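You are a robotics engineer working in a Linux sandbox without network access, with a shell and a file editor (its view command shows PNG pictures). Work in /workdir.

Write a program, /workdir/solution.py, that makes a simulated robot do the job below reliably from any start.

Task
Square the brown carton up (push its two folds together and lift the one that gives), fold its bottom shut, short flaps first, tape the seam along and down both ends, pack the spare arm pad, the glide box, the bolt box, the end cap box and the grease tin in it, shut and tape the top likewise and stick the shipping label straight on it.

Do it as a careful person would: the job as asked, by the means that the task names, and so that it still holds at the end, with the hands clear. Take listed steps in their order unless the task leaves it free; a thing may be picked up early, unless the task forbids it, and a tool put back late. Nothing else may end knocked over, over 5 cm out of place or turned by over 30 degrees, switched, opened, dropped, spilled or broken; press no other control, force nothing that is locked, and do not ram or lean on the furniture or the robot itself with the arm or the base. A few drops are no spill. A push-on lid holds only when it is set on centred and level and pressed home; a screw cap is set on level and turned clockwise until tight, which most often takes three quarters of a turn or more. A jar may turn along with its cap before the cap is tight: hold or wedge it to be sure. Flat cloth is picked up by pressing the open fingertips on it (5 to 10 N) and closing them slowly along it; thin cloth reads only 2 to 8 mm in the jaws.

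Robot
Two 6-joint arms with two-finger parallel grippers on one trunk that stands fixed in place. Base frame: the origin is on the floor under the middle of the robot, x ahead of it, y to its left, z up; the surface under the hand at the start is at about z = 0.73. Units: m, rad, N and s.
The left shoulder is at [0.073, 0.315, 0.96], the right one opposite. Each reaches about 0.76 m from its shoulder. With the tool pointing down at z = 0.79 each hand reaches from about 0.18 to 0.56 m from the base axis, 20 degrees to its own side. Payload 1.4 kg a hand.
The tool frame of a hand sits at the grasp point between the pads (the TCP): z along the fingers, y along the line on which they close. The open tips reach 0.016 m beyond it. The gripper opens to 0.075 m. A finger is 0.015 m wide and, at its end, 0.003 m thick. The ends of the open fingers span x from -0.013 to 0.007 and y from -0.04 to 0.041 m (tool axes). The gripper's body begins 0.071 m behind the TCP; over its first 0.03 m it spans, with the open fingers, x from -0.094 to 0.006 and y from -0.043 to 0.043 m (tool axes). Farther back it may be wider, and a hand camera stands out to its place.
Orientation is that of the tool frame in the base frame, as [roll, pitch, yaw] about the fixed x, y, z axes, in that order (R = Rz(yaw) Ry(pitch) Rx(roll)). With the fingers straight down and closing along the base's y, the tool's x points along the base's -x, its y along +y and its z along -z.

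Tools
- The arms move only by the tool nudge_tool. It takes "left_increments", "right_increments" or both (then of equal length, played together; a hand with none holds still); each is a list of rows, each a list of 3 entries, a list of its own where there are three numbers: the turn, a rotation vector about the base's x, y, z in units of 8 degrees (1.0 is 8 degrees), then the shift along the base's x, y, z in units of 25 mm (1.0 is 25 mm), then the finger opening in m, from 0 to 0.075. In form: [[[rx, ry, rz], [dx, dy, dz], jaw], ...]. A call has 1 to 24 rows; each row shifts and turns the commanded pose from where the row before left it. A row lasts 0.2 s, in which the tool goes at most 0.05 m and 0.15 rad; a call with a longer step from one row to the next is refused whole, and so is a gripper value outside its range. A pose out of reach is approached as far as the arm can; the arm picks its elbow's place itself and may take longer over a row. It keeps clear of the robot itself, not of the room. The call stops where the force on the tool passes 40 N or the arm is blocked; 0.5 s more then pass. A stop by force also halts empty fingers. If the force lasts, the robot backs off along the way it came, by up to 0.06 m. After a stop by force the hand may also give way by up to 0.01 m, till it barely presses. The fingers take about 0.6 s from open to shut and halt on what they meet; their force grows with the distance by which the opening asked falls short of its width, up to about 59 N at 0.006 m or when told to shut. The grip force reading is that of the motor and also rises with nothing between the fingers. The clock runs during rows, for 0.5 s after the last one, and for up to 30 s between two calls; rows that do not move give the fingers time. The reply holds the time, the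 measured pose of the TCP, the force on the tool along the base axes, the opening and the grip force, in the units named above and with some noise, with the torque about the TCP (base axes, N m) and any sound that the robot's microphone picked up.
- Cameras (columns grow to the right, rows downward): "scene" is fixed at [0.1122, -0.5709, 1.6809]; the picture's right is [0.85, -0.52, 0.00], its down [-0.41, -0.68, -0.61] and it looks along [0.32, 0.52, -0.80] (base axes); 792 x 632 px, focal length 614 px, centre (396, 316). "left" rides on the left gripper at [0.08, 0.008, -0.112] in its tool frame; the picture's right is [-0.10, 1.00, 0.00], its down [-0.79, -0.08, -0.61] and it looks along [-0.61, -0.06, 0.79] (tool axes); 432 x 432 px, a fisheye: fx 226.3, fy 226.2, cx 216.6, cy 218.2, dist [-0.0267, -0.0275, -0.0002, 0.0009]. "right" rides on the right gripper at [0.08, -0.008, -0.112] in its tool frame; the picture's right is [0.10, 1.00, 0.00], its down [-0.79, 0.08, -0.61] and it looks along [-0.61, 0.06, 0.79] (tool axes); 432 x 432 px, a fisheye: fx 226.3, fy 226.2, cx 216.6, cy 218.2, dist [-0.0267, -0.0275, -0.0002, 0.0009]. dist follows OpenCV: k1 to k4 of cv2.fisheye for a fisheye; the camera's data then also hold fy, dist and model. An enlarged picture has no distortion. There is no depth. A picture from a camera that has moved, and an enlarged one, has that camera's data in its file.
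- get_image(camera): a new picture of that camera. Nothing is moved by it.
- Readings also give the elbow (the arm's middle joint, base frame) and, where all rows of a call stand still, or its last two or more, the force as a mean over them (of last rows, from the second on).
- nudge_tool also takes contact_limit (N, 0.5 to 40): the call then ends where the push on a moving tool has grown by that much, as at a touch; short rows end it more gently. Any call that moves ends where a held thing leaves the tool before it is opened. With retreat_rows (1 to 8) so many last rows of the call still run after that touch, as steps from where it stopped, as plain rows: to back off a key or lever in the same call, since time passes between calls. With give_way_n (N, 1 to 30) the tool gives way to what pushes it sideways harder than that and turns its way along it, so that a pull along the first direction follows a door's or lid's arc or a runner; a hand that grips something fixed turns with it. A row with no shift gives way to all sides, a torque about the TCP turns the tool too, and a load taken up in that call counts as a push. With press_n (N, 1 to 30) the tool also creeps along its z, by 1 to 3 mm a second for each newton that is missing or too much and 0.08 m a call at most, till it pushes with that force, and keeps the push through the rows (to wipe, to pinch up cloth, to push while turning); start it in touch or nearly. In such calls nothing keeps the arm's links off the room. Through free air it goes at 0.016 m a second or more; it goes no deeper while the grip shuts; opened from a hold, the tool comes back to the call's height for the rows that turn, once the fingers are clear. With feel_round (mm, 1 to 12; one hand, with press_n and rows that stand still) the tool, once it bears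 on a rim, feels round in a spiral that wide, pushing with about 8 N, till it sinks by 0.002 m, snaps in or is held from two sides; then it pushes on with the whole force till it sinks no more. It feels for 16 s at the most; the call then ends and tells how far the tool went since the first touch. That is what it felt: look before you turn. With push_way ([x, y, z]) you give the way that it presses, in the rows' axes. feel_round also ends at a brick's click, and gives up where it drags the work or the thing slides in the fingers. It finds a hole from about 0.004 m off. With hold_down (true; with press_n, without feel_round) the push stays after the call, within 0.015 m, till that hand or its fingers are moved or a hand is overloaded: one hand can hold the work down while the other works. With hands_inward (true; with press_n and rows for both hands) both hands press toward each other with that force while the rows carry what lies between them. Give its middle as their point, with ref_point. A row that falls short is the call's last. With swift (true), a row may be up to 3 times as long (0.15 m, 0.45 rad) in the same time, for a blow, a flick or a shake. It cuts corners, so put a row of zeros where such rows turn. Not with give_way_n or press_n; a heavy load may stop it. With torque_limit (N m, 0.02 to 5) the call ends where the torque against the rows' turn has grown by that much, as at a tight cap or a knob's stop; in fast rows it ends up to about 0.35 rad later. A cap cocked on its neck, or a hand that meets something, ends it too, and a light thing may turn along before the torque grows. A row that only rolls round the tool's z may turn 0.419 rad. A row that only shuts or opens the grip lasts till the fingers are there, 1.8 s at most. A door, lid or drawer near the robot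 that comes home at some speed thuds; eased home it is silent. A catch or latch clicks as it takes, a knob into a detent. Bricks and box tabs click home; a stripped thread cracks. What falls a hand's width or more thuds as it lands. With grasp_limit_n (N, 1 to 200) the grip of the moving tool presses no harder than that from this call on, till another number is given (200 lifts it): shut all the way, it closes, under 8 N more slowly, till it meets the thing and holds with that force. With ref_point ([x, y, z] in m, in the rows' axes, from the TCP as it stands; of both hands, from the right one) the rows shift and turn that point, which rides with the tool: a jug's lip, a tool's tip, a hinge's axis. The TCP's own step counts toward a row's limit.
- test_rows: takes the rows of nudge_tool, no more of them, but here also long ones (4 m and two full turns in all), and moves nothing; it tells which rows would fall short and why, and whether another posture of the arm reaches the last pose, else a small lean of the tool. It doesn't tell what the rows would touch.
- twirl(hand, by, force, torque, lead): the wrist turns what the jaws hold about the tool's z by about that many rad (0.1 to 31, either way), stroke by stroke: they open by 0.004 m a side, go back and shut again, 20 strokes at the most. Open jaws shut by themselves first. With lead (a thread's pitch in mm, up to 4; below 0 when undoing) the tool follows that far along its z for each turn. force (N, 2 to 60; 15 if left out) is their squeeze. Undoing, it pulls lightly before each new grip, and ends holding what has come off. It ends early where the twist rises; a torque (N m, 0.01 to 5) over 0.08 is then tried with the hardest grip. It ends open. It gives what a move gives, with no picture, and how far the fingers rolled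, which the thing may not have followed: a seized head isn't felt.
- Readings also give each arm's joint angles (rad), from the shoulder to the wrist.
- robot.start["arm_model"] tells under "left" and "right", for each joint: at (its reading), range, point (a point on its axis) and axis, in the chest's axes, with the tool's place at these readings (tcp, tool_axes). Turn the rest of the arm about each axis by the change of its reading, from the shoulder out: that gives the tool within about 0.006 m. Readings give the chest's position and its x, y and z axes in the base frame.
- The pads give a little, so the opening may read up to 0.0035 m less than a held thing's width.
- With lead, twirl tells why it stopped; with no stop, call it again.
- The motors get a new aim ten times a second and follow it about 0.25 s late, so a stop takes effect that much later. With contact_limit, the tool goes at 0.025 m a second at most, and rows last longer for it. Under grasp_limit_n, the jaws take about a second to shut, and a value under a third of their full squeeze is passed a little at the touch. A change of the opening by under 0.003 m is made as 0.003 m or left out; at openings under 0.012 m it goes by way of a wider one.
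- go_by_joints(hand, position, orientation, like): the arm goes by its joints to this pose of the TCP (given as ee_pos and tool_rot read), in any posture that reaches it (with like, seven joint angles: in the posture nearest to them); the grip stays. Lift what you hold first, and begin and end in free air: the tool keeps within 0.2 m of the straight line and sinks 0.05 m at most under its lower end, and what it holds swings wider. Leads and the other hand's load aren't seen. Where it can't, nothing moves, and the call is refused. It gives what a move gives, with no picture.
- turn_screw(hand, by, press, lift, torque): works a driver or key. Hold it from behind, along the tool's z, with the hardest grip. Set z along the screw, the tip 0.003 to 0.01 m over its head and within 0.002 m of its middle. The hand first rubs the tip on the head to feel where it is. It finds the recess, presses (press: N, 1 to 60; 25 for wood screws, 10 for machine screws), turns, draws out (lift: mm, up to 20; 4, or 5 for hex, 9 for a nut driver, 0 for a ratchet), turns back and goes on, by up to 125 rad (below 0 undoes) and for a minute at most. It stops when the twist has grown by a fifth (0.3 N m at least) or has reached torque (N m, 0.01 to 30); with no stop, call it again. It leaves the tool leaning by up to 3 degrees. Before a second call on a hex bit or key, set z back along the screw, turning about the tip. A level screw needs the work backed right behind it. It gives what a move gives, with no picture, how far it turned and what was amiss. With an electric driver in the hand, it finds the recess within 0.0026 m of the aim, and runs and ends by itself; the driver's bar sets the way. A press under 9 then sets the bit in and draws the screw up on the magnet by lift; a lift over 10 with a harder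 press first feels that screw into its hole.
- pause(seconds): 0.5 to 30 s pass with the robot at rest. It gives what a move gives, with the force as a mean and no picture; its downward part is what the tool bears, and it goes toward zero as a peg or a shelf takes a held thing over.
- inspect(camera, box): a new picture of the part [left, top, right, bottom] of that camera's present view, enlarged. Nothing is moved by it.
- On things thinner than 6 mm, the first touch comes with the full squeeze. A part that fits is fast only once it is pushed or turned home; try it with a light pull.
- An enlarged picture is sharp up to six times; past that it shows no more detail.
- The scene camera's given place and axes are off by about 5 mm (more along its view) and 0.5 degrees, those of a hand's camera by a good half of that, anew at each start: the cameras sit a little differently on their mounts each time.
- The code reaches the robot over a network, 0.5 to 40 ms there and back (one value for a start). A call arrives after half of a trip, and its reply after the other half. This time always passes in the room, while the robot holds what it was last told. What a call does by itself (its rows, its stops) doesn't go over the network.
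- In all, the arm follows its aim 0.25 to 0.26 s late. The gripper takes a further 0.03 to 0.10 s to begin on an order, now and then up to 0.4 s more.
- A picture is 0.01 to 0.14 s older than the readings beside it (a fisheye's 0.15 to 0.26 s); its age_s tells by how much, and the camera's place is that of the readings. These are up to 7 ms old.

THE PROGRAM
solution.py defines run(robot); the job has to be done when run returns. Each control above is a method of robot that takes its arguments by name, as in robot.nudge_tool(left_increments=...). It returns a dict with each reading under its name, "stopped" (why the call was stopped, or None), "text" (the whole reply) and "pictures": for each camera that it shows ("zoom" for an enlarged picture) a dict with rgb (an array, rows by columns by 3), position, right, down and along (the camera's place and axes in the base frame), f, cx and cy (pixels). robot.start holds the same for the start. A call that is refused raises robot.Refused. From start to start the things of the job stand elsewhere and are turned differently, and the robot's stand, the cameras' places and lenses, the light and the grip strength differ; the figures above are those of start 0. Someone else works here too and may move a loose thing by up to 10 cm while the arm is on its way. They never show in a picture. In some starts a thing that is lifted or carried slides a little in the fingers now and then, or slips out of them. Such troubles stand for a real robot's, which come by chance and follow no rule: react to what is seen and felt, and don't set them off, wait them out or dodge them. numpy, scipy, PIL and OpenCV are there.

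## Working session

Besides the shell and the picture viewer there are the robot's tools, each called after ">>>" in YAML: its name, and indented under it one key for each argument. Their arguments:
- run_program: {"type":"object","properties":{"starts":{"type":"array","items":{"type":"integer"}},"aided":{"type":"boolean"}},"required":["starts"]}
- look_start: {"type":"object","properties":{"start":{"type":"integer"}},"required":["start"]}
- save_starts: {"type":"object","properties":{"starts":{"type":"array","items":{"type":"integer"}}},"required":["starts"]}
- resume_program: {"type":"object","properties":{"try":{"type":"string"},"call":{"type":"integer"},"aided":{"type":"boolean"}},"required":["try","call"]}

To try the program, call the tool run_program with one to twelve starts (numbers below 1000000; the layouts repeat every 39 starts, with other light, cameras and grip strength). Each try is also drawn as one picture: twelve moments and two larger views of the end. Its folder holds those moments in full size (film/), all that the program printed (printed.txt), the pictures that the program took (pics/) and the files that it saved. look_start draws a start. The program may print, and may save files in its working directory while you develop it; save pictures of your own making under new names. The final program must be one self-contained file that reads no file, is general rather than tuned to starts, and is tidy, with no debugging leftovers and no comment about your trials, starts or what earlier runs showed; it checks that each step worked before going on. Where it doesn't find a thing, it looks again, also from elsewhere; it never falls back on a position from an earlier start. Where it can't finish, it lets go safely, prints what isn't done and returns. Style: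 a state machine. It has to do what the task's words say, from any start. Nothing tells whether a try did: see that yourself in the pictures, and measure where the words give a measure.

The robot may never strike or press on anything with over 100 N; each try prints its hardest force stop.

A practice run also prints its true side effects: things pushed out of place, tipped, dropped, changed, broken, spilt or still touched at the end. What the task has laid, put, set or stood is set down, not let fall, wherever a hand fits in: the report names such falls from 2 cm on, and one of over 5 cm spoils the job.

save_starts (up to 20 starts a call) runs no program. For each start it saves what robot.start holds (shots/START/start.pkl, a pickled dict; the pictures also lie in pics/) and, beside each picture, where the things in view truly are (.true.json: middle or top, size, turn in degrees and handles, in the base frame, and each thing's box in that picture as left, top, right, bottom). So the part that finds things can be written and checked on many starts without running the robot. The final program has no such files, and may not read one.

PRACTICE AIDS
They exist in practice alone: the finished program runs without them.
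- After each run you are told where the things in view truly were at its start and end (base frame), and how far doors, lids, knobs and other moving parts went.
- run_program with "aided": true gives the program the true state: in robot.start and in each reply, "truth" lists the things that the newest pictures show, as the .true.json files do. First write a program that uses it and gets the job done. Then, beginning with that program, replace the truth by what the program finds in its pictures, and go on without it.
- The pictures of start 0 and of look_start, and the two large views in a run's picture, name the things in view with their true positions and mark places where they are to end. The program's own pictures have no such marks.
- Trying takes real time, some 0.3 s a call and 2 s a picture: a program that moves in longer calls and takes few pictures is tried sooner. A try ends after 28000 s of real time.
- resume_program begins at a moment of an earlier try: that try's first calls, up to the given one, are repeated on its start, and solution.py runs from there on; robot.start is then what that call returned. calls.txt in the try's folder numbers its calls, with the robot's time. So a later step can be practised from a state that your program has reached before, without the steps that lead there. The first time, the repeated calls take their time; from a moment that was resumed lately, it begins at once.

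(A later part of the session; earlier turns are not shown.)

```bash
cd /workdir && python3 dev/build.py final && wc solution.py && sed -n 1,570p solution.py
```

```text
  2263  14951 122432 solution.py
"""Sets a carton up, packs it, tapes it shut and labels it, with two arms.

The things are known as boxes and discs, which are fitted to the edges in the pictures. The arms are steered in true
coordinates: what is learnt of their stray, friction and softness is made up for in each command. The job itself is a
state machine (Job, run) whose states check their step and fall back on 'recover', and at last on 'give_up'.
"""
import re
from collections import Counter, namedtuple
from contextlib import suppress

import numpy as np
import cv2
from scipy.optimize import least_squares
from scipy.spatial.transform import Rotation

HANDS = ('left', 'right')
SIDE = {'left': 1, 'right': -1}
X, Y, Z = np.eye(3)
DEG = np.pi / 180
SHOULDER = {'left': np.array([0.06, 0.3, 0.96]), 'right': np.array([0.06, -0.3, 0.96])}
SHOULDER_OUT, UPPER_ARM, FOREARM, FOREARM_BEND = 0.02, 0.264, 0.2522, 0.2402
WRIST_LINK, HAND_LENGTH, FINGER_OFFSET, TIP = 0.074, 0.1662, 0.044, 0.016
JOINT_LOW = np.array([-2.5, -1.536, 0.035, -1.536, -1.536, -2.059])
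JOINT_HIGH = np.array([2.5, 2.059, 3.054, 1.536, 1.536, 2.059])


def vec(*a):
    return np.array(a, float)


def unit(v):
    return np.asarray(v, float) / np.linalg.norm(v)


def rot(v):
    return cv2.Rodrigues(np.asarray(v, float))[0]


def rotvec(R):
    return Rotation.from_matrix(R).as_rotvec()


def frame(R, p):
    T = np.eye(4)
    T[:3, :3], T[:3, 3] = R, p
    return T


def shift(*v):
    return frame(np.eye(3), vec(*v).ravel())


def turn(v, about=(0, 0, 0)):
    R = rot(v)
    return frame(R, np.asarray(about) - R @ about)


def inv(T):
    return frame(T[:3, :3].T, -T[:3, :3].T @ T[:3, 3])


def apply(T, P):
    return np.asarray(P, float) @ T[:3, :3].T + T[:3, 3]


def tool(p, z, x):
    """Tool frame at p with the fingers along z and the camera side toward x."""
    z = unit(z)
    x = unit(x - np.dot(x, z) * z)
    return frame(np.column_stack([x, np.cross(z, x), z]), p)


def blend(A, B, s):
    return frame(rot(s * rotvec(B[:3, :3] @ A[:3, :3].T)) @ A[:3, :3], A[:3, 3] + s * (B[:3, 3] - A[:3, 3]))


def forward(hand, q):
    """Tool frame, and a point and an axis for each joint."""
    e, n = vec(np.cos(q[0]), np.sin(q[0]), 0), vec(-np.sin(q[0]), np.cos(q[0]), 0)
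    way = lambda a: np.sin(a) * e + np.cos(a) * Z
    shoulder = SHOULDER[hand] + SHOULDER_OUT * e
    elbow = shoulder + UPPER_ARM * way(q[1])
    wrist = elbow + FOREARM * way(q[1] + q[2] - FOREARM_BEND)
    d, m = way(q[1] + q[2] + q[3]), way(q[1] + q[2] + q[3] + np.pi / 2)
    knuckle = wrist + WRIST_LINK * d
    z = np.cos(q[4]) * d + np.sin(q[4]) * n
    y = np.cos(q[4]) * n - np.sin(q[4]) * d
    x, y = np.cos(q[5]) * m + np.sin(q[5]) * y, np.cos(q[5]) * y - np.sin(q[5]) * m
    T = frame(np.column_stack([x, y, z]), knuckle + HAND_LENGTH * z + FINGER_OFFSET * x)
    return T, np.array([SHOULDER[hand], shoulder, elbow, wrist, knuckle, knuckle]), np.array([Z, n, n, n, -m, z])


def inverse(hand, T):
    """Joint angles for a tool frame, and their margin to the nearest limit (below 0: out of reach)."""
    x, z = T[:3, 0], T[:3, 2]
    k = T[:3, 3] - HAND_LENGTH * z - FINGER_OFFSET * x - SHOULDER[hand]
    pan = np.arctan2(k[1], k[0])
    e, n = vec(np.cos(pan), np.sin(pan), 0), vec(-np.sin(pan), np.cos(pan), 0)
    side = np.arcsin(np.clip(z @ n, -1, 1))
    pitch = (np.arctan2(z @ e, z[2]) + 1.0) % (2 * np.pi) - 1.0
    d, m = np.sin(pitch) * e + np.cos(pitch) * Z, np.cos(pitch) * e - np.sin(pitch) * Z
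    roll = np.arctan2(x @ (np.cos(side) * n - np.sin(side) * d), x @ m)
    r, h = k @ e - SHOULDER_OUT - WRIST_LINK * np.sin(pitch), k[2] - WRIST_LINK * np.cos(pitch)
    c = (r * r + h * h - UPPER_ARM ** 2 - FOREARM ** 2) / (2 * UPPER_ARM * FOREARM)
    bend = np.arccos(np.clip(c, -1, 1))
    lift = np.arctan2(r, h) - np.arctan2(FOREARM * np.sin(bend), UPPER_ARM + FOREARM * np.cos(bend))
    q = vec(pan, lift, bend + FOREARM_BEND, pitch - lift - bend - FOREARM_BEND, side, roll)
    return q, min((q - JOINT_LOW).min(), (JOINT_HIGH - q).min(), 2.5 * (0.985 - c))


def read_pose(reply, hand):
    return frame(Rotation.from_euler('xyz', reply[hand + '_tool_rot']).as_matrix(), reply[hand + '_ee_pos'])


def pieces_between(A, B, length, angle):
    """In how many pieces the way between two poses must be cut to keep each within a length and an angle."""
    longest = max(np.linalg.norm((B - A)[:3, 3]) / length, np.linalg.norm(rotvec(B[:3, :3] @ A[:3, :3].T)) / angle)
    return max(1, int(np.ceil(longest - 1e-6)))


def poke(p, z, x=-X):
    """Tool frame with the fingertips at p."""
    return tool(np.asarray(p) - TIP * unit(z), z, x)


def raised(pose, height):
    return shift(0, 0, height) @ pose


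# ---------------------------------------------------------------- the things, as boxes and discs

TABLE, BOARD = 0.73, 0.012
LENGTH, WIDTH, CARD, FLAP, SLOT = 0.24, 0.17, 0.004, 0.086, 0.007
CREASES = (0.051, 0.047)
ROLLER, ROLLER_RADIUS = vec(0.1415, -0.0505, 0.002), 0.012
GREY, BROWN, WOOD, AMBER, RED, BLUE, GREEN, BLACK, WHITE = range(9)
LYING, ON_FLAPS, ON_BOTTOM = range(3)

Part = namedtuple('Part', 'pose half colour disc')


def box(pose, size, colour):
    return Part(pose, np.asarray(size, float) / 2, colour, False)


def disc(pose, diameter, height, colour):
    return Part(pose, vec(diameter, diameter, height) / 2, colour, True)


def placed(pose, parts):
    return [part._replace(pose=pose @ part.pose) for part in parts]


def level(x, y, yaw, z=TABLE):
    return frame(rot(yaw * Z), (x, y, z))


def heading(pose):
    return np.arctan2(pose[1, 0], pose[0, 0])


def slid(pose, x):
    """A pose shifted by x[:2] on the table and turned by x[2] about its own upright."""
    return shift(x[0], x[1], 0) @ turn(x[2] * Z, pose[:3, 3]) @ pose


def within(base, size, pose):
    """Whether a pose lies over a rectangle of this size round a base."""
    return (np.abs(apply(inv(base), pose[:3, 3])[:2]) < np.divide(size, 2)).all()


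# Each thing's frame lies under it, on what it stands on; the gun's lies in its middle, with x toward its nose.
SHAPES = {
    'order board': [box(shift(0, 0, BOARD / 2), (0.34, 0.2, BOARD), WOOD)],
    'packing board': [box(shift(0, 0, BOARD / 2), (0.34, 0.28, BOARD), WOOD)],
    'spare arm pad': [box(shift(0, 0, 0.012), (0.158, 0.047, 0.023), BLACK)],
    'glide box': [box(shift(0, 0, 0.019), (0.075, 0.05, 0.038), BLUE)],
    'bolt box': [box(shift(0, 0, 0.015), (0.06, 0.04, 0.03), RED)],
    'end cap box': [box(shift(0, 0, 0.017), (0.055, 0.04, 0.034), AMBER)],
    'grease tin': [disc(shift(0, 0, 0.015), 0.052, 0.03, GREEN)],
    'feeder': [box(shift(0, 0, 0.037), (0.106, 0.119, 0.074), BLACK)],
    'label': [box(np.eye(4), (0.114, 0.076, 0.001), WHITE)],
    'gun': [disc(shift(0.036, 0.0095, 0.002), 0.107, 0.047, AMBER), disc(shift(0.036, 0.0095, 0.006), 0.072, 0.04, RED),
            box(shift(-0.089, -0.016, 0.001), (0.125, 0.02, 0.027), RED), disc(shift(ROLLER), 0.024, 0.047, AMBER),
            disc(shift(ROLLER + 0.001 * Z), 0.022, 0.05, BLACK),
            box(shift(0.1137, 0.0007, 0.002) @ turn(-49.6 * DEG * Z), (0.114, 0.001, 0.047), AMBER)],
}
GUN_HEIGHT, LABEL_ON_FEEDER = 0.029, shift(-0.031, 0, 0.075)
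LABEL_AHEAD = [box(shift(0.019 * X), (0.076, 0.076, 0.001), WHITE)]
# The leaflet leans back from its lower edge. Its white is too like the table's grey, so it is found by its drawings.
LEAFLET = placed(turn(-60 * DEG * Y), [box(shift(0.15, 0, -0.002), (0.3, 0.42, 0.004), WHITE)])
DRAWINGS = placed(turn(-60 * DEG * Y), [disc(shift(up, y, 0), 0.064, 0.001, BROWN) for up, row in (
    (0.225, (0.152, 0.052, -0.05, -0.15)), (0.134, (0.152, 0.052, -0.05)), (0.047, (0.104, -0.099))) for y in row])


def wall_frames(opening):
    """The frames of the front, left, back and right wall: x along the tube, y along the wall, z inward.

    They are given from the tube's middle, with y toward the left wall and z toward the back wall."""
    rise = WIDTH * vec(0, -np.cos(opening), np.sin(opening))
    corners = np.array([-LENGTH * Y - rise, LENGTH * Y - rise, LENGTH * Y + rise, -LENGTH * Y + rise]) / 2
    frames = []
    for a, b in zip(corners, np.roll(corners, -1, 0)):
        along = unit(b - a)
        inward = vec(0, -along[2], along[1])
        frames.append(frame(np.column_stack([X, along, inward]), (a + b) / 2 - inward * CARD / 2))
    return frames


class Carton(namedtuple('Carton', 'place stance opening flaps')):
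    """The carton. Its place lies on the table, under the front wall when it lies and else under its middle, with y
    along the long walls. The flaps' angles are those of the end that faces the robot or faces up."""

    def middle(self):
        if self.stance == LYING:
            return self.place @ shift(0, 0, CARD / 2) @ inv(wall_frames(self.opening)[0])
        height = CREASES[0] + (FLAP if self.stance == ON_FLAPS else CARD / 2)
        return self.place @ shift(0, 0, height) @ turn(np.pi / 2 * Y)

    def centre(self):
        """The standing carton's middle, with z up."""
        return raised(self.place, self.middle()[2, 3] - TABLE)

    def parts(self):
        parts, far_end = [], np.pi / 2 if self.stance == ON_BOTTOM else 0.0
        for i, wall in enumerate(wall_frames(self.opening)):
            span, crease = (LENGTH, WIDTH)[i % 2], CREASES[i % 2]
            parts.append(box(wall, (2 * crease, span, CARD), BROWN))
            for end, angle in ((-1, self.flaps[i]), (1, far_end)):
                hinge = wall @ shift(end * crease * X) @ turn(-end * angle * Y)
                parts.append(box(hinge @ shift(end * FLAP / 2 * X), (FLAP, span - SLOT, CARD), BROWN))
        return placed(self.middle(), parts)


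def clearance(balls, parts):
    """The least gap between any of the balls and any of the parts."""
    if not parts:
        return 1.0
    poses, half = np.array([part.pose for part in parts]), np.array([part.half for part in parts])
    local = np.einsum('pji,pbj->pbi', poses[:, :3, :3], balls[:, :3] - poses[:, None, :3, 3])
    beyond = np.abs(local) - half[:, None]
    discs = np.array([part.disc for part in parts])
    beyond[discs, :, 0] = np.hypot(local[discs, :, 0], local[discs, :, 1]) - half[discs, :1]
    beyond[discs, :, 1] = -1
    return (np.linalg.norm(np.maximum(beyond, 0), axis=2) + np.minimum(beyond.max(2), 0) - balls[:, 3]).min()


# ---------------------------------------------------------------- the robot's own shape

# Cuts through a finger: height along the tool's z, its far edge along x, its thickness.
FINGER = np.array([[0.016, -0.008, 0.003], [0.0, -0.014, 0.008], [-0.02, -0.034, 0.014], [-0.04, -0.056, 0.022],
                   [-0.055, -0.09, 0.028], [-0.07, -0.094, 0.028]])
FINGER_EDGE, OPEN_TIPS = 0.006, np.array([[0.005, -0.0403, TIP], [0.005, 0.0403, TIP]])
UPPER_BALLS, WRIST_BALLS, ARM_BALLS = 6, 13, 18


def chain(a, b, radius, count):
    """Balls (x, y, z, radius) in a row."""
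    return np.column_stack([np.linspace(a, b, count), np.full(count, radius)])


def cover(part):
    """Balls that cover a longish part."""
    reach = (part.half[0] - 0.6 * part.half[1]) * X
    return moved(part.pose, chain(-reach, reach, 1.1 * part.half[1], 2 + int(part.half[0] / part.half[1])))


def moved(pose, balls):
    return np.column_stack([apply(pose, balls[:, :3]), balls[:, 3]])


PALM = np.vstack([chain((-0.044, 0, -0.166), (-0.044, 0, -0.11), 0.035, 3),
                  chain((0, 0, -0.1), (0.07, 0, -0.118), 0.012, 4), [[0.092, 0, -0.124, 0.022]]]
                 + [chain((-0.078, y, -0.08), (-0.01, y, -0.08), 0.02, 4) for y in (-0.026, 0.026)])
FINGER_BALLS = np.vstack([chain((-0.002, 0, 0.008), (-0.01, 0, -0.05), 0.01, 5),
                          chain((-0.014, 0, -0.014), (-0.06, 0, -0.055), 0.012, 4)])


def ball_gap(some, others):
    return (np.linalg.norm(some[:, None, :3] - others[:, :3], axis=2) - some[:, 3:] - others[:, 3]).min()


def arm_balls(hand, q, jaw):
    """Balls that cover an arm from its shoulder to its fingertips."""
    T, p, axes = forward(hand, q)
    fingers = [FINGER_BALLS + [0, side * (jaw / 2 + 0.002), 0, 0] for side in (-1, 1)]
    bend = p[3] - np.cos(FOREARM_BEND) * rot(FOREARM_BEND * axes[2]) @ (p[3] - p[2])
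    return np.vstack([chain(p[1], p[2], 0.05, 6), chain(bend, p[3], 0.045, 7), chain(p[3], p[4], 0.04, 3),
                      chain(p[4] + 0.04 * axes[4], p[4] + 0.068 * axes[4], 0.033, 2), moved(T, np.vstack([PALM] + fingers))])


def hand_hulls(jaw, margin):
    """Convex pieces of a hand in the tool's frame, grown by a margin."""
    def cut(z, xs, ys):
        return [(x, y, z) for x in xs for y in ys]

    hulls = [cut(-0.056, (-0.09, 0.008), (-0.052, 0, 0.052)) + cut(-0.1, (-0.09, 0.008), (-0.052, 0, 0.052)),
             cut(-0.09, (-0.07, -0.015), (-0.033, 0.033)) + cut(-0.17, (-0.07, -0.015), (-0.033, 0.033))]
    for side in (-1, 1):
        cuts = [cut(z + margin, (far - margin, FINGER_EDGE + margin),
                    side * (jaw / 2 + vec(-margin, thick + margin))) for z, far, thick in FINGER]
        hulls += [a + b for a, b in zip(cuts, cuts[1:])]
    return [np.array(hull) for hull in hulls]


# ---------------------------------------------------------------- seeing

# Each colour against the table's grey: log(red / green), log(blue / green), log(green), how far each may stray,
# and how much it counts when it is darker than that.
COLOURS = np.array([[0, 0, 0], [0.18, -0.265, -0.3], [0.11, -0.225, 0.0], [0.41, -0.66, -0.5], [0.9, -0.11, -0.85],
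                    [-0.38, 0.35, -0.5], [-0.55, -0.45, -0.5], [0, 0.01, -0.95], [0, 0.02, 0.25]])
STRAY = np.array([[0.07, 0.08, 0.8], [0.06, 0.08, 0.6], [0.05, 0.07, 0.25], [0.14, 0.2, 0.6], [0.28, 0.14, 0.7],
                  [0.19, 0.15, 0.6], [0.25, 0.2, 0.6], [0.07, 0.08, 0.33], [0.05, 0.06, 0.22]])
SHADE = vec(1, 0.7, 0.6, 0.7, 0.7, 0.7, 0.7, 0.15, 0.7)


def cast(parts, origin, rays):
    """Distance, colour and face normal of what each ray meets first; the table lies behind everything."""
    distance = np.where(rays[:, 2] < -0.01, (TABLE - origin[2]) / np.minimum(rays[:, 2], -0.01), 9.0)
    colour, normal = np.full(len(rays), GREY), np.tile(Z, (len(rays), 1))
    for part in parts:
        R = part.pose[:3, :3]
        o, d = (origin - part.pose[:3, 3]) @ R, rays @ R + 1e-12
        near, far = -o / d - part.half / np.abs(d), -o / d + part.half / np.abs(d)
        if part.disc:
            a, b = d[:, 0] ** 2 + d[:, 1] ** 2, d[:, :2] @ o[:2]
            root = b * b - a * (o[:2] @ o[:2] - part.half[0] ** 2)
            chord = np.where(root > 0, np.sqrt(np.abs(root)), -1.0)
            near[:, :2], far[:, :2] = ((-b - chord) / a)[:, None], ((-b + chord) / a)[:, None]
        t = near.max(1)
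        hit = (t < far.min(1)) & (t > 0) & (t < distance)
        distance[hit], colour[hit], normal[hit] = t[hit], part.colour, R.T[near[hit].argmax(1)]
    return distance, colour, normal


def edge_points(part, spacing):
    """Points along a part's edges, and the edges' directions there, in the part's frame."""
    h, points, ways = part.half, [], []
    if part.disc:
        a = np.arange(0, 2 * np.pi, min(0.4, spacing / h[0]))
        for z in (-h[2], h[2]):
            points.append(np.column_stack([h[0] * np.cos(a), h[0] * np.sin(a), 0 * a + z]))
            ways.append(np.column_stack([-np.sin(a), np.cos(a), 0 * a]))
    for i in () if part.disc else np.nonzero(h > 0.004)[0]:
        n = max(2, int(2 * h[i] / spacing))
        for s, t in ((1, 1), (1, -1), (-1, 1), (-1, -1)):
            points.append(np.roll(np.column_stack([(np.arange(n) + 0.5) * 2 / n - 1, [s] * n, [t] * n]), i, 1) * h)
            ways.append(np.tile(np.eye(3)[i], (n, 1)))
    return np.vstack(points), np.vstack(ways)


class View:
    """One picture: its camera, its colours, and where the robot hides the scene."""

    def __init__(self, picture, pose=None):
        told = frame(np.column_stack([picture[k] for k in ('right', 'down', 'along')]), picture['position'])
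        self.pose = told if pose is None else pose
        self.focal = vec(picture['f'], picture.get('fy', picture['f']))
        self.centre = vec(picture['cx'], picture['cy'])
        self.bulge = picture['dist'] if picture.get('model') == 'fisheye' else None
        logs = np.log(cv2.GaussianBlur(picture['rgb'].astype(np.float32), (0, 0), 0.6) + 8)
        self.tints = np.dstack([logs[..., 0] - logs[..., 1], logs[..., 2] - logs[..., 1], logs[..., 1]])
        self.shares, self.trust = [], 1.0
        self.free = np.zeros(logs.shape[:2], np.uint8)
        self.free[2:-2, 2:-2] = 1
        if self.bulge is not None:
            v, u = np.indices(self.free.shape)
            self.free[np.hypot(u - self.centre[0], v - self.centre[1]) > 0.98 * self.focal[0]] = 0

    def bent(self, angle):
        k, square = self.bulge, angle * angle
        return 1 + square * (k[0] + square * (k[1] + square * (k[2] + square * k[3])))

    def project(self, points, pose=None):
        pose = self.pose if pose is None else pose
        p = (np.atleast_2d(points) - pose[:3, 3]) @ pose[:3, :3]
        if self.bulge is None:
            return self.centre + self.focal * p[..., :2] / np.maximum(p[..., 2:], 1e-3)
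        r = np.hypot(p[..., :1], p[..., 1:2]) + 1e-12
        angle = np.minimum(np.arctan2(r, p[..., 2:]), 1.4)
        return self.centre + self.focal * p[..., :2] * (angle * self.bent(angle) / r)

    def rays(self, pixels, pose=None):
        pose = self.pose if pose is None else pose
        p = (np.atleast_2d(pixels) - self.centre) / self.focal
        r = np.hypot(p[:, :1], p[:, 1:]) + 1e-12
        angle = np.arctan(r)
        for _ in range(0 if self.bulge is None else 6):
            angle = np.minimum(r / self.bent(angle), 1.4)
        return np.hstack([p / r * np.sin(angle), np.cos(angle)]) @ pose[:3, :3].T

    def hide(self, points):
        """Masks what lies behind a convex piece of the robot."""
        if ((points - self.pose[:3, 3]) @ self.pose[:3, 2]).min() > 0.005:
            hull = cv2.convexHull(np.clip(self.project(points), -5000, 5000).astype(np.int32))
            cv2.fillConvexPoly(self.free, hull, 0)

    def hide_balls(self, balls, margin):
        ring = np.exp(1j * np.arange(10) * np.pi / 5)[:, None]
        for ball in balls:
            axes = tool(ball[:3], ball[:3] - self.pose[:3, 3], self.pose[:3, 0])
            self.hide(ball[:3] + (ball[3] + margin) * (ring.real * axes[:3, 0] + ring.imag * axes[:3, 1]))

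    def sample(self, pixels, layer=None):
        """Colours at pixels given in a table of any shape, and whether the scene shows there."""
        layer = self.tints if layer is None else layer
        count = pixels.size // 2
        at = np.resize(pixels.astype(np.float32), (count // 1024 + 1, 1024, 2))
        values = cv2.remap(layer, at, None, cv2.INTER_LINEAR).reshape(-1, *layer.shape[2:])[:count]
        free = cv2.remap(self.free, at, None, cv2.INTER_NEAREST).ravel()[:count]
        return values.reshape(pixels.shape[:-1] + layer.shape[2:]), free.reshape(pixels.shape[:-1]) > 0

    def table_grey(self):
        """The commonest colour on the table's top."""
        spots = np.stack(np.meshgrid(np.arange(0.27, 0.75, 0.01), np.arange(-0.6, 0.6, 0.01), [TABLE]), -1)
        tints, free = self.sample(self.project(spots.reshape(-1, 3)))
        tints = tints[free & (tints[:, 2] > 4.2)]
        mode = np.zeros(3)
        for width in (0.15, 0.1, 0.06, 0.04, 0.03, 0.03):
            weight = np.exp(-((tints - mode)[:, :2] ** 2).sum(1) / (2 * width ** 2)) + 1e-12
            mode = weight @ tints / weight.sum()
        return mode.astype(np.float32)

    def share(self, colour):
        """A picture of how clearly each pixel has this colour and no other."""
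        if not self.shares:
            like = [likeness(self.tints, c).astype(np.float32) for c in range(len(COLOURS))]
            self.shares = [one * one / (sum(like) + 0.05) for one in like]
        return self.shares[colour]


def likeness(tints, colour):
    """How like a colour (or one colour for each row) these balanced tints are, from 0 to 1."""
    off = (tints - COLOURS[colour]) / STRAY[colour]
    off[..., 2] *= np.where(off[..., 2] < 0, SHADE[colour], 1)
    return np.exp(-(off ** 2).sum(-1) / 2)


def linear(tints):
    """Tints as amounts of light, which mix evenly across an edge; brightness counts less than hue."""
    return np.exp(tints[..., 2:]) * np.concatenate([np.exp(tints[..., :2]) - 1, 0 * tints[..., 2:] + 0.25], -1)


class Outline:
    """The edges of some parts that show from a place, with the colours that belong on their two sides."""

    def __init__(self, origin, focal, parts, others, spacing):
        found = [edge_points(part, spacing) for part in parts]
        self.owner = np.concatenate([np.full(len(points), i) for i, (points, _) in enumerate(found)])
        self.local, ways = (np.vstack(column) for column in zip(*found))
        self.ways = np.einsum('nij,nj->ni', np.array([part.pose[:3, :3] for part in parts])[self.owner], ways)
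        rays = self.points(parts) - origin
        distance = np.linalg.norm(rays, axis=1)
        rays /= distance[:, None]
        self.across = np.cross(rays, self.ways)
        self.across /= np.linalg.norm(self.across, axis=1)[:, None] + 1e-9
        fan = np.vstack([rays + pixels / focal * self.across for pixels in (0, -1.6, 1.6)])
        depth, colour, face = (a.reshape(3, -1, *a.shape[1:]) for a in cast(parts + others, origin, fan))
        self.sides = colour[1:].T
        crease = np.abs((face[1] * face[2]).sum(1)) < 0.9
        leap = np.abs(depth[1] - depth[2]) > 0.12 * distance
        self.keep((depth[0] > distance - 0.0015) & ((colour[1] != colour[2]) | crease | leap))

    def keep(self, chosen):
        for name in ('owner', 'local', 'ways', 'across', 'sides'):
            setattr(self, name, getattr(self, name)[chosen])

    def points(self, parts):
        poses = np.array([part.pose for part in parts])[self.owner]
        return np.einsum('nij,nj->ni', poses[:, :3, :3], self.local) + poses[:, :3, 3]

    def lay_on(self, view, pose, parts):
        """Keeps what the picture can show, and gives its pixels and their normals."""
        self.keep(view.sample(view.project(self.points(parts), pose))[1])
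        points = self.points(parts)
        pixels = view.project(points, pose)
        along = view.project(points + 0.002 * self.ways, pose) - pixels
        return pixels, along[:, ::-1] * [-1, 1] / (np.linalg.norm(along, axis=1)[:, None] + 1e-9)


def match(view, pixels, normals, sides, spread):
    """For each edge point: how far along its normal the picture has such an edge, and how sure that is."""
    reach = int(2.5 * spread) + 1
    steps = np.arange(-reach - 3, reach + 4.0)
    tints, free = view.sample(pixels[:, None] + steps[:, None] * normals[:, None])
    before, after = (tints[:, :-6] + tints[:, 1:-5]) / 2, (tints[:, 6:] + tints[:, 5:-1]) / 2
    fits = likeness(before, sides[:, :1]) * likeness(after, sides[:, 1:])
    contrast = linear(COLOURS[sides[:, 1]]) - linear(COLOURS[sides[:, 0]])
    size, values = (contrast ** 2).sum(1)[:, None], linear(tints)
    slope = np.where(size > 0, ((values[:, 2:] - values[:, :-2]) @ contrast[:, :, None])[..., 0] / (size + 1e-9),
                     2.5 * np.abs(tints[:, 2:, 2] - tints[:, :-2, 2]))
    low, middle, high = slope[:, 1:-3], slope[:, 2:-2], slope[:, 3:-1]
    peak = (middle >= low) & (middle > high) & free[:, :-6] & free[:, 6:]
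    offsets = steps[3:-3] + (high - low) / np.maximum(2 * (2 * middle - low - high), 1e-6) * peak
    score = peak * np.sqrt(fits) * np.clip(middle / 0.25, 0, 1) ** 2 * np.exp(-offsets ** 2 / (2 * spread ** 2))
    best = np.arange(len(score)), score.argmax(1)
    return offsets[best], score[best] / (score.sum(1) + 0.08)


def nudged(pose, x):
    """A pose shifted by x[:3] and turned by x[3:], both along its own axes."""
    return pose @ frame(rot(x[3:]), x[:3])


def fit(build, x, sigma, views, others=(), spreads=(6, 4, 3, 2, 1.5, 1.3), spacing=0.01, likely=None):
    """Moves the numbers x till the parts and cameras that build(x) gives agree with the pictures' edges.

    Returns them, and the share of the outline that was met."""
    likely, x, sigma = (np.array(a, float) for a in (x if likely is None else likely, x, sigma))
    for spread in spreads:
        parts, poses = build(x)
        tried = [build(x + 1e-3 * step) for step in np.diag(sigma)]
        rows = []
        for i, view in enumerate(views):
            outline = Outline(poses[i][:3, 3], view.focal[0], parts, list(others), spacing)
            pixels, normals = outline.lay_on(view, poses[i], parts)
            slopes = [((view.project(outline.points(p), c[i]) - pixels) * normals).sum(1) * 1e3 for p, c in tried]
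            rows.append(np.column_stack([*slopes, *match(view, pixels, normals, outline.sides, spread), np.full(len(pixels), view.trust)]))
        rows = np.vstack(rows)
        slopes, (offset, sure, trust) = rows[:, :-3], rows[:, -3:].T
        step = np.zeros(len(x))
        for width in (2 * spread, spread, 0.6 * spread, 0.6 * spread):
            weight = trust * sure / (1 + ((offset - slopes @ step) / width) ** 2) ** 2 / (1 + spread) ** 2
            firmness = (slopes.T * weight) @ slopes + np.eye(len(x))
            step = np.linalg.solve(firmness, slopes.T @ (weight * offset) - (x - likely) / sigma)
        x = x + step * sigma
    met = (sure > 0.4) & (np.abs(offset - slopes @ step) < 1.15 * spreads[-1])
    return x, met.sum() / (len(met) + 5)


def colour_scores(parts, centre, views, moves, blur):
    """For each move (x, y, yaw about the centre): how well the moved parts lie over their colours, up to about 0.7."""
    def after(some, points):
        flat = np.exp(1j * some[:, 2:]) * (points[:, 0] + 1j * points[:, 1]) + some[:, :1] + 1j * some[:, 1:2]
        return centre + np.stack([flat.real, flat.imag, 0 * flat.real + points[:, 2]], -1)

    total, count = np.zeros(len(moves)), 1e-9
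    spacing = max(np.linalg.norm(part.half) for part in parts) / 7
    for view in views:
        outline = Outline(view.pose[:3, 3], view.focal[0], parts, [], spacing)
        pixels = blur * view.focal[0] / np.linalg.norm(centre - view.pose[:3, 3])
        for colour in {part.colour for part in parts}:
            inward = (outline.sides == colour) @ [-1, 1]
            points = (outline.points(parts) - centre)[inward != 0]
            step = (blur * inward[:, None] * outline.across)[inward != 0]
            layer = cv2.GaussianBlur(view.share(colour), (0, 0), 0.6 * pixels)
            for some in np.array_split(np.arange(len(moves)), len(moves) // 200 + 1):
                (inner, shows), (outer, also) = (view.sample(view.project(after(moves[some], p)), layer)
                                                 for p in (points + step, points - step))
                total[some] += ((inner - outer) * (shows & also)).sum(1)
            count += len(points)
    return total / count


def search(parts, centre, views, reach, swing):
    """The move on the table, within reach and swing, that lays the parts best over their colours, and its score."""
    size = max(np.linalg.norm((part.pose[:3, 3] - centre)[:2]) + np.linalg.norm(part.half[:2]) for part in parts)
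    best, spans = np.zeros(3), vec(reach, reach, swing)
    for step in (0.015, 0.005):
        steps = vec(step, step, min(0.3, 1.3 * step / size))
        axes = [np.linspace(-span, span, 2 * int(np.ceil(span / s)) + 1) for span, s in zip(spans, steps)]
        moves = best + np.stack(np.meshgrid(*axes), -1).reshape(-1, 3)
        scores = colour_scores(parts, centre, views, moves, 0.003 + 0.5 * step)
        best, spans = moves[scores.argmax()], np.minimum(steps, spans)
    return best, scores.max()


# ---------------------------------------------------------------- moving

STIFFNESS = vec(80, 80, 80, 9.6, 9.6, 9.6)
```

```bash
cd /workdir && sed -n 570,1010p solution.py
```

```text
STIFFNESS = vec(80, 80, 80, 9.6, 9.6, 9.6)
FRICTION = vec(0.006, 0.021, 0.0165, 0.017, 0.02, 0.014)
# The bar that the arms stand on, and the robot's mast.
TRUNK = [box(shift(-0.09, 0, 0.845), (0.47, 1.0, 0.13), GREY), disc(shift(-0.05, 0, 1.2), 0.1, 0.8, GREY)]
FIXED = TRUNK + [box(shift(0.75, 0, TABLE - 0.05), (1.0, 3.0, 0.1), GREY)]
ROOM, ELBOW_BENT = 0.025, vec(0, 0, 0.36, 0, 0, 0)


class Trouble(Exception):
    """A step didn't go as it should."""


def find_way(start, end, allowed):
    """A short row of postures from start to end over allowed ones, found by growing a tree from each; or none."""
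    def free(a, b):
        return all(map(allowed, np.linspace(b, a, int(np.abs(b - a).max() / 0.06) + 2)[:-1]))

    def nearest(tree, angles):
        return min(tree, key=lambda way: np.abs(way[-1] - angles).sum())

    if free(start, end):
        return [start, end]
    chance, trees = np.random.default_rng(0), ([[start]], [[end]])
    for k in range(1500):
        aim = np.clip(start + chance.random() * (end - start) + chance.normal(0, 0.6, 6), JOINT_LOW + ELBOW_BENT + 0.1, JOINT_HIGH - 0.1)
        way = nearest(trees[k % 2], aim)
        angles = way[-1] + (aim - way[-1]) * min(1, chance.uniform(0.05, 0.35) / np.abs(aim - way[-1]).max())
        if free(way[-1], angles):
            trees[k % 2].append(way + [angles])
            back = nearest(trees[1 - k % 2], angles)
            if free(angles, back[-1]):
                break
    else:
        return []
    way = (way + [angles] + back[::-1])[::-1 if k % 2 else 1]
    for _ in range(40):
        i, j = np.sort(chance.choice(len(way) - 1, 2, replace=False))
        a, b = (way[n] + chance.random() * (way[n + 1] - way[n]) for n in (i, j))
        if free(a, b):
            way = way[:i + 1] + [a, b] + way[j + 1:]
    short = way[:1]
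    while len(way) > 1:
        way = way[max(n for n in range(1, len(way)) if n == 1 or free(way[0], way[n])):]
        short.append(way[0])
    return short


def stretched(poses, count):
    """So many poses along a row of them, after the first."""
    marks = np.linspace(0, len(poses) - 1.000001, count + 1)[1:]
    return [blend(poses[int(mark)], poses[int(mark) + 1], mark % 1) for mark in marks]


class Arm:
    """One arm: how its readings stray from the truth, what it was last told, and what it bears."""

    def __init__(self, hand, reply):
        self.hand, self.side = hand, SIDE[hand]
        self.stray, self.friction = np.zeros(9), np.array([FRICTION, FRICTION])
        self.jaw, self.held, self.point, self.lost = 0.075, None, TIP * Z, False
        self.start_over(reply)

    def start_over(self, reply):
        self.told = read_pose(reply, self.hand)
        self.goal = self.true_pose(inverse(self.hand, self.told)[0], self.stray)
        self.lead, self.push = np.zeros(6), np.zeros(3)

    def lag(self):
        """How far friction keeps each joint behind its aim, after the way it went last."""
        return self.lead * np.where(self.lead > 0, *self.friction)

    def true_pose(self, angles, stray):
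        """Where the tool is when the joints read these angles; stray holds six joint offsets and a shift."""
        return shift(stray[6:]) @ forward(self.hand, angles + stray[:6])[0]

    def set_stray(self, stray):
        self.goal, self.stray = self.true_pose(self.angles(self.goal)[0], stray), stray

    def angles(self, pose):
        """The joint readings at which the tool truly has this pose, and their margin to the joints' ends."""
        true, margin = inverse(self.hand, shift(-self.stray[6:]) @ pose)
        angles = true - self.stray[:6]
        return angles, min(margin, (angles - JOINT_LOW).min(), (JOINT_HIGH - angles).min())

    def margin(self, pose):
        return self.angles(pose)[1]

    def ease(self, pose, others=()):
        """How well a pose is within reach: by its margin to the joints' ends and by the room for all but the fingers."""
        angles, margin = self.angles(pose)
        return min(margin, 4 * clearance(arm_balls(self.hand, angles, 0)[UPPER_BALLS:ARM_BALLS + len(PALM)], [*TRUNK, *others]))

    def easiest(self, make, options, margin=0.1):
        """The first option for which make gives poses well within reach, or else the one nearest to that. A much later
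        option isn't worth a slight gain."""
        margins = []
        for option in options:
            margins.append(min(map(self.ease, np.reshape(make(option), (-1, 4, 4)))))
            if margins[-1] >= margin:
                break
        return options[int(np.argmax(np.minimum(margins, margin) - 0.002 * np.arange(len(margins))))]

    def eased(self, make, options=range(0, 60, 2), margin=0.1):
        """The pose that make gives for the easiest option."""
        return make(self.easiest(make, options, margin))

    def unrolled(self, pose):
        """A pose rolled back about the fingers, if need be, till the wrist is well off the end of its roll."""
        roll = self.angles(pose)[0][5]
        return pose @ turn((np.clip(roll, JOINT_LOW[5] + 0.14, JOINT_HIGH[5] - 0.14) - roll) * Z)

    def above(self, pose, height):
        return self.leant(raised(pose, height), 0.1, 50)

    def leant(self, pose, margin, most):
        """A pose leaning toward the shoulder about the working point, by as few degrees as give that margin."""
        if self.margin(pose) >= margin:
            return pose
        point = apply(pose, self.point)
        axis = unit(np.cross(point - SHOULDER[self.hand], Z))
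        return self.eased(lambda lean: turn(lean * DEG * axis, point) @ pose, np.arange(0, most, 1), margin)

    def balls(self, angles, jaw, loaded=True):
        balls = arm_balls(self.hand, angles + self.stray[:6], jaw) + np.r_[self.stray[6:], 0]
        if self.held and loaded:
            balls = np.vstack([balls, moved(self.true_pose(angles, self.stray) @ self.held.pose, self.held.balls)])
        return balls

    def sag(self, angles, push):
        """How far the soft joints give under a push and under the weight of what is held."""
        pose, points, axes = forward(self.hand, angles + self.stray[:6])
        torque = np.cross(axes, apply(pose, self.point) - points) @ push
        if self.held:
            torque += np.cross(axes, (pose @ self.held.pose)[:3, 3] - points) @ Z * self.held.weight
        return torque / STIFFNESS

    def route(self, goal, jaw, obstacles, other_arm=None):
        """Poses, a row apart, that take the arm to a goal with room to spare; none if no way is found."""
        def gaps(angles):
            balls = self.balls(angles, min(jaw, self.jaw))
            return vec(clearance(balls[UPPER_BALLS:], obstacles + FIXED), ball_gap(balls[:UPPER_BALLS], balls[ARM_BALLS:]),
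                       1 if other_arm is None else ball_gap(balls, other_arm))

        def roomy(angles, room=ROOM):
            need = np.min([gap + 0.04 * np.abs(angles - end).max() for end, gap in zip(ends, end_gaps)], 0)
            return (gaps(angles) > np.minimum(need, room) - 0.004).all()

        ends = [self.angles(pose)[0] for pose in (self.goal, goal)]
        end_gaps = [gaps(end) for end in ends]
        way, poses = find_way(*ends, roomy) or find_way(*ends, lambda angles: roomy(angles, 0.6 * ROOM)), []
        for a, b in zip(way, way[1:]):
            fine = [self.true_pose(angles, self.stray) for angles in np.linspace(a, b, 9)]
            count = max(pieces_between(p, q, 0.04 / 8, 0.135 / 8) for p, q in zip(fine, fine[1:]))
            poses += [self.true_pose(angles, self.stray) for angles in np.linspace(a, b, count + 1)[1:]]
        return poses


class Arms:
    """Moves both arms in true coordinates, making up for their stray, friction and softness."""

    def __init__(self, robot):
        self.robot, self.reply = robot, robot.start
        self.arm = {hand: Arm(hand, robot.start) for hand in HANDS}

    def __getitem__(self, hand):
        return self.arm[hand]

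    def call(self, name, **arguments):
        try:
            self.reply = getattr(self.robot, name)(**arguments)
        except self.robot.Refused as refusal:
            raise Trouble(f'{name} was refused: {refusal}') from refusal

    def heard(self):
        return str(self.reply.get('heard') or '')

    def read(self, hand):
        return inverse(hand, read_pose(self.reply, hand))[0]

    def pose(self, hand):
        return self[hand].true_pose(self.read(hand), self[hand].stray)

    def tip(self, hand):
        return apply(self.pose(hand), self[hand].point)

    def opening(self, hand):
        return self.reply[hand + '_opening']

    def force(self, hand):
        """The push of a hand at rest, reckoned from how far its joints lag their aim."""
        arm, angles = self[hand], self.read(hand)
        lag = inverse(hand, arm.told)[0] - angles - arm.lag() - arm.sag(angles, np.zeros(3))
        give = np.column_stack([arm.sag(angles, way) - arm.sag(angles, 0 * way) for way in np.eye(3)])
        return np.linalg.lstsq(give / FRICTION[:, None], lag / FRICTION, rcond=None)[0]

    def play(self, paths, jaws=None, pushes=None, rest=2, **options):
        """Takes each hand through its poses, a row each; jaws and pushes are one value, or a list of one for each."""
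        count = max(map(len, paths.values()))
        aims = {hand: self.aims(self[hand], path, (jaws or {}).get(hand), (pushes or {}).get(hand), count, rest)
                for hand, path in paths.items()}
        rows = {hand: [] for hand in paths}
        for k in range(count + rest):
            pieces = max(pieces_between(self[hand].told, aims[hand][k][0], 0.049, 0.148) for hand in paths)
            for hand in paths:
                arm, (aim, jaw) = self[hand], aims[hand][k]
                spin = rotvec(aim[:3, :3] @ arm.told[:3, :3].T) / (8 * DEG * pieces)
                rows[hand] += [[spin.tolist(), ((aim - arm.told)[:3, 3] / (0.025 * pieces)).tolist(), jaw]] * pieces
                arm.told, arm.jaw = aim, jaw
        total = len(rows[hand])
        for part in np.array_split(np.arange(total), -(-total // 24)):
            self.call('nudge_tool', **{hand + '_increments': [rows[hand][k] for k in part] for hand in rows}, **options)
            shortfalls = [float(length) for length in re.findall(r'short by ([\d.]+) m', self.reply['text'])]
            # A stop changes the command of an idle arm too.
            upset = HANDS if self.reply['stopped'] else paths if shortfalls else ()
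            for hand in upset:
                self[hand].lost = True
            if self.reply['stopped'] or max(shortfalls, default=0) > 0.006:
                for hand in upset:
                    self[hand].start_over(self.reply)
                raise Trouble(self.reply['stopped'] or 'a hand fell short of its place')

    @staticmethod
    def aims(arm, path, jaw, push, count, rest):
        """What the arm must be told, row by row, so that it follows a path with a push."""
        jaws = np.atleast_1d(arm.jaw if jaw is None else jaw)
        pushes = np.atleast_2d(arm.push if push is None else push)
        if len(pushes) == 1:
            pushes = np.linspace(arm.push, pushes[0], min(count, 4) + 1)[1:]
        last, aims = arm.angles(arm.goal)[0], []
        for k in range(count + rest):
            arm.goal, arm.push = path[min(k, len(path) - 1)], pushes[min(k, len(pushes) - 1)]
            arm.goal = arm.leant(arm.goal, 0.03, 12)
            angles = arm.angles(arm.goal)[0]
            arm.lead, last = np.clip(arm.lead + (angles - last) / 0.004, -1, 1), angles
            aim = angles + arm.lag() + arm.sag(angles, arm.push)
            aim = np.clip(aim, JOINT_LOW + ELBOW_BENT + 0.004, JOINT_HIGH - 0.004)
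            aims.append((forward(arm.hand, aim)[0], float(jaws[min(k, len(jaws) - 1)])))
        return aims

    def move(self, goals, step=0.03, **rest):
        """Takes each hand straight to a pose, or through a list of them, keeping pace with the other hand."""
        ways = {hand: [self[hand].goal] + (goal if isinstance(goal, list) else [goal]) for hand, goal in goals.items()}
        paths = {hand: [] for hand in ways}
        for k in range(1, max(map(len, ways.values()))):
            legs = {hand: (way[min(k - 1, len(way) - 1)], way[min(k, len(way) - 1)]) for hand, way in ways.items()}
            count = max(pieces_between(a, b, step, 0.12) for a, b in legs.values())
            for hand, (a, b) in legs.items():
                paths[hand] += [blend(a, b, (i + 1) / count) for i in range(count)]
        self.play(paths, **rest)

    def stay(self, rows=1, jaws=None, pushes=None, **options):
        """Changes the jaws or the pushes where the hands stand."""
        self.play({hand: [self[hand].goal] * rows for hand in {**(jaws or {}), **(pushes or {})}}, jaws, pushes, **options)

    def ease_off(self, *hands):
        """Takes the pushes off, and lets the hands stay where they have got to."""
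        self.play({hand: [self.pose(hand)] * 2 for hand in hands}, pushes={hand: 0 * Z for hand in hands}, rest=0)

    def wait(self, seconds):
        self.call('pause', seconds=seconds)

    def settle(self, *hands):
        """Takes out what friction has left of the way, in free air."""
        for _ in range(2):
            paths = {}
            for hand in hands:
                arm = self[hand]
                error = arm.angles(arm.goal)[0] - self.read(hand)
                off = np.abs(error) > 0.005
                if off.any():
                    learnt = off * error * np.array([arm.lead == 1, arm.lead == -1]) * arm.lead
                    arm.friction = np.clip(arm.friction + learnt, -0.01, 0.05)
                    arm.lead = np.where(off, np.sign(error), arm.lead)
                    paths[hand] = [arm.goal]
            if paths:
                self.play(paths)

    def anchor(self, hand):
        """Makes the arm's command known again after a stop, by naming the present pose outright."""
        arm, reply = self[hand], self.reply
        self.call('go_by_joints', hand=hand, position=reply[hand + '_ee_pos'], orientation=reply[hand + '_tool_rot'],
                  like=reply[hand + '_joint angles'])
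        arm.start_over(reply)
        arm.lost = False

    def plan(self, goals, obstacles, jaws):
        """Ways through free air to poses, round whatever is in the way: one set if the hands can go together, else
        one for each in turn. None if no way is found."""
        def balls(hand, pose):
            return self[hand].balls(self[hand].angles(pose)[0], min(jaws[hand], self[hand].jaw))

        ends = {hand: (self[hand].goal, goals.get(hand, self[hand].goal)) for hand in HANDS}
        ways = {hand: self[hand].route(ends[hand][1], jaws[hand], obstacles) for hand in HANDS}
        if not all(ways.values()):
            return None
        count = max(map(len, ways.values()))
        ways = {hand: stretched([self[hand].goal] + way, count) for hand, way in ways.items()}
        need = min(ROOM, *(ball_gap(*map(balls, HANDS, pair)) for pair in zip(*ends.values()))) - 0.004
        if all(ball_gap(*map(balls, HANDS, pair)) > need for pair in zip(*ways.values())):
            return [{hand: ways[hand] for hand in goals}]
        for one, other in (HANDS, HANDS[::-1]):
            ways = {one: self[one].route(ends[one][1], jaws[one], obstacles, balls(other, ends[other][0])),
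                    other: self[other].route(ends[other][1], jaws[other], obstacles, balls(one, ends[one][1]))}
            if all(ways.values()):
                return [{hand: way} for hand, way in ways.items() if hand in goals]
        return None

    def travel(self, goals, obstacles, jaws=None):
        """Takes the hands through free air to poses, and tells whether a way was found."""
        if any(self[hand].margin(goal) < -0.05 for hand, goal in goals.items()):
            raise Trouble("a hand can't reach its place")
        jaws = {hand: (jaws or {}).get(hand, self[hand].jaw) for hand in HANDS}
        legs = self.plan(goals, obstacles, jaws)
        for ways in legs or ():
            self.follow(ways, jaws)
        return bool(legs)

    def follow(self, ways, jaws):
        """Plays ways through free air; jaws close before them and open after them. There an arm that was stopped
        earlier learns its command anew."""
        for hand in ways:
            self[hand].friction = (self[hand].friction + FRICTION) / 2
        self.play({hand: [self[hand].goal] * 2 + way for hand, way in ways.items()},
                  {hand: [min(jaws[hand], self[hand].jaw)] * (1 + len(way)) + [jaws[hand]] for hand, way in ways.items()})
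        for hand, way in ways.items():
            if self[hand].lost:
                self.anchor(hand)
                self.move({hand: way[-1]})


# ---------------------------------------------------------------- knowing where things are

ITEMS = ('spare arm pad', 'glide box', 'bolt box', 'end cap box', 'grease tin')
CAMERAS = ('scene',) + HANDS
STRAY_SIGMA = vec(0.007, 0.005, 0.004, 0.05, 0.02, 0.04, 0.003, 0.004, 0.002)
SCENE_SIGMA, MOUNT_SIGMA = vec(0.005, 0.005, 0.008, 0.009, 0.009, 0.009), vec(0.002, 0.002, 0.004, 0.005, 0.005, 0.005)
WRIST_LEVER = 0.21
FLAT = 2 * DEG
SPREADS, NEAR_SPREADS = (12, 9, 6, 4, 3, 2, 1.5, 1.3), (12, 9, 6, 4, 3, 3)
WELL_MET, BARELY_MET, HARDLY_MET = 0.45, 0.25, 0.18

Held = namedtuple('Held', 'name pose balls weight width')


class Eyes:
    """Keeps the places of the carton and the other things, and brings them up to date from pictures."""

    def __init__(self, robot, arms):
        self.robot, self.arms = robot, arms
        self.mount = {camera: np.zeros(6) for camera in CAMERAS}
        self.likely = {camera: (np.zeros(6), MOUNT_SIGMA if camera in HANDS else SCENE_SIGMA) for camera in CAMERAS}
        self.fitting = {hand: inv(read_pose(robot.start, hand)) @ View(robot.start['pictures'][hand]).pose for hand in HANDS}
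        self.scene = View(robot.start['pictures']['scene'])
        self.grey, self.things, self.load, self.missing = {}, {}, {}, set()
        self.carton, self.leaflet = None, []

    def camera_pose(self, view, stray, mount):
        if view.camera == 'scene':
            return nudged(view.pose_told, mount)
        return nudged(self.arms[view.camera].true_pose(view.angles, stray) @ self.fitting[view.camera], mount)

    def look(self, *cameras):
        return [self.view_of(camera, self.robot.get_image(camera=camera)['pictures'][camera]) for camera in cameras]

    def overlook(self, point, radius):
        """The fixed camera's enlarged picture of what lies round a point."""
        size = vec(*self.scene.free.shape[::-1])
        half = np.minimum(radius * self.scene.focal / np.linalg.norm(point - self.scene.pose[:3, 3]), size / 2 - 1)
        middle = np.clip(self.scene.project(point)[0], half, size - half)
        corners = np.r_[middle - half, middle + half].astype(int).tolist()
        return [self.view_of('scene', self.robot.inspect(camera='scene', box=corners)['pictures']['zoom'])]

    def view_of(self, camera, picture):
        """A picture with its camera's true pose, its colours balanced and the arms masked."""
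        view = View(picture)
        view.camera, view.pose_told, stray = camera, view.pose, None
        if camera in HANDS:
            view.angles, stray = inverse(camera, view.pose @ inv(self.fitting[camera]))[0], self.arms[camera].stray
        view.pose = self.camera_pose(view, stray, self.mount[camera])
        view.trust = min(1.0, (700 / view.focal[0]) ** 1.5)
        for hand in HANDS:
            angles, jaw = self.arms.read(hand), self.arms.opening(hand)
            balls = self.arms[hand].balls(angles, jaw, False)
            view.hide_balls(balls[:WRIST_BALLS] if hand == camera else balls, 0.008)
            for hull in hand_hulls(jaw, 0.0025) if hand == camera else ():
                view.hide(apply(self.arms.pose(hand), hull))
        if camera not in self.grey:
            self.grey[camera] = view.table_grey()
        view.tints -= self.grey[camera]
        return view

    def parts(self, *but):
        """All that is known to be there, the held things too, but for those named."""
        poses = dict(self.things)
        poses.update({name: self.carton.place @ pose for name, pose in self.load.items() if 'carton' not in but})
        poses.update({arm.held.name: self.arms.pose(arm.hand) @ arm.held.pose for arm in self.arms.arm.values() if arm.held})
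        parts = [part for name, pose in poses.items() if name not in but for part in placed(pose, SHAPES[name])]
        return parts + (self.carton.parts() if self.carton and 'carton' not in but else [])

    @staticmethod
    def hunt(shape, guess, views, reach, swing):
        """The pose near a guess at which a shape lies best over its colours, and its score."""
        sectors, found = int(np.ceil(swing / 0.4)) or 1, []
        for yaw in np.linspace(-swing, swing, 2 * sectors + 1)[1::2]:
            pose = slid(guess, (0, 0, yaw))
            move, score = search(placed(pose, shape), pose[:3, 3], views, reach, swing / sectors)
            found.append((slid(pose, move), score))
        return max(found, key=lambda pair: pair[1])

    def first_look(self, views):
        """Finds the carton and the boards roughly, each in the picture that shows it best."""
        flat = Carton(np.eye(4), LYING, FLAT, np.zeros(4))
        wanted = {'carton': (flat.parts(), level(0.45, 0.08, 0), 0.22, 0.8),
                  'order board': (SHAPES['order board'], level(0.52, 0.36, 0), 0.22, 0.6),
                  'packing board': (SHAPES['packing board'], level(0.52, -0.38, 0), 0.22, 0.6)}
        for name, (shape, guess, reach, swing) in wanted.items():
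            found = [(self.hunt(shape, guess, [view], reach, swing), view.camera) for view in views]
            (pose, score), _ = max(found, key=lambda one: one[0][1] * (1.5 if one[1] == 'scene' else 1))
            if score < 0.15:
                raise Trouble(f"can't see the {name}")
            self.things[name] = pose
        self.carton = flat._replace(place=self.things.pop('carton'))

    def find_small_things(self, views):
        """Finds what lies on the two boards."""
        order, packing = (raised(self.things[name], BOARD) for name in ('order board', 'packing board'))
        wanted = {name: (SHAPES[name], order, 0 if SHAPES[name][0].disc else np.pi / 2) for name in ITEMS}
        wanted['gun'] = (SHAPES['gun'], raised(packing, GUN_HEIGHT), 0.8)
        wanted['feeder'] = (SHAPES['feeder'] + placed(LABEL_ON_FEEDER, SHAPES['label']), packing, 0.8)
        for name, (shape, guess, swing) in wanted.items():
            self.things[name], score = self.hunt(shape, guess, views, 0.18, swing)
            if score < 0.02:
                raise Trouble(f"can't see the {name}")
        self.things['label'] = self.things['feeder'] @ LABEL_ON_FEEDER

    def find_leaflet(self, clearest, views):
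        """Finds the leaflet that stands behind the carton, if there is one."""
        guess, _ = self.hunt(DRAWINGS, level(0.73, 0, 0), clearest, 0.22, 0.4)
        pose, met = self.adjust(LEAFLET, guess, (0.015, 0.015, 0, 0, 0, 0.12), views)
        self.leaflet = placed(pose, LEAFLET) if met > BARELY_MET else []
```

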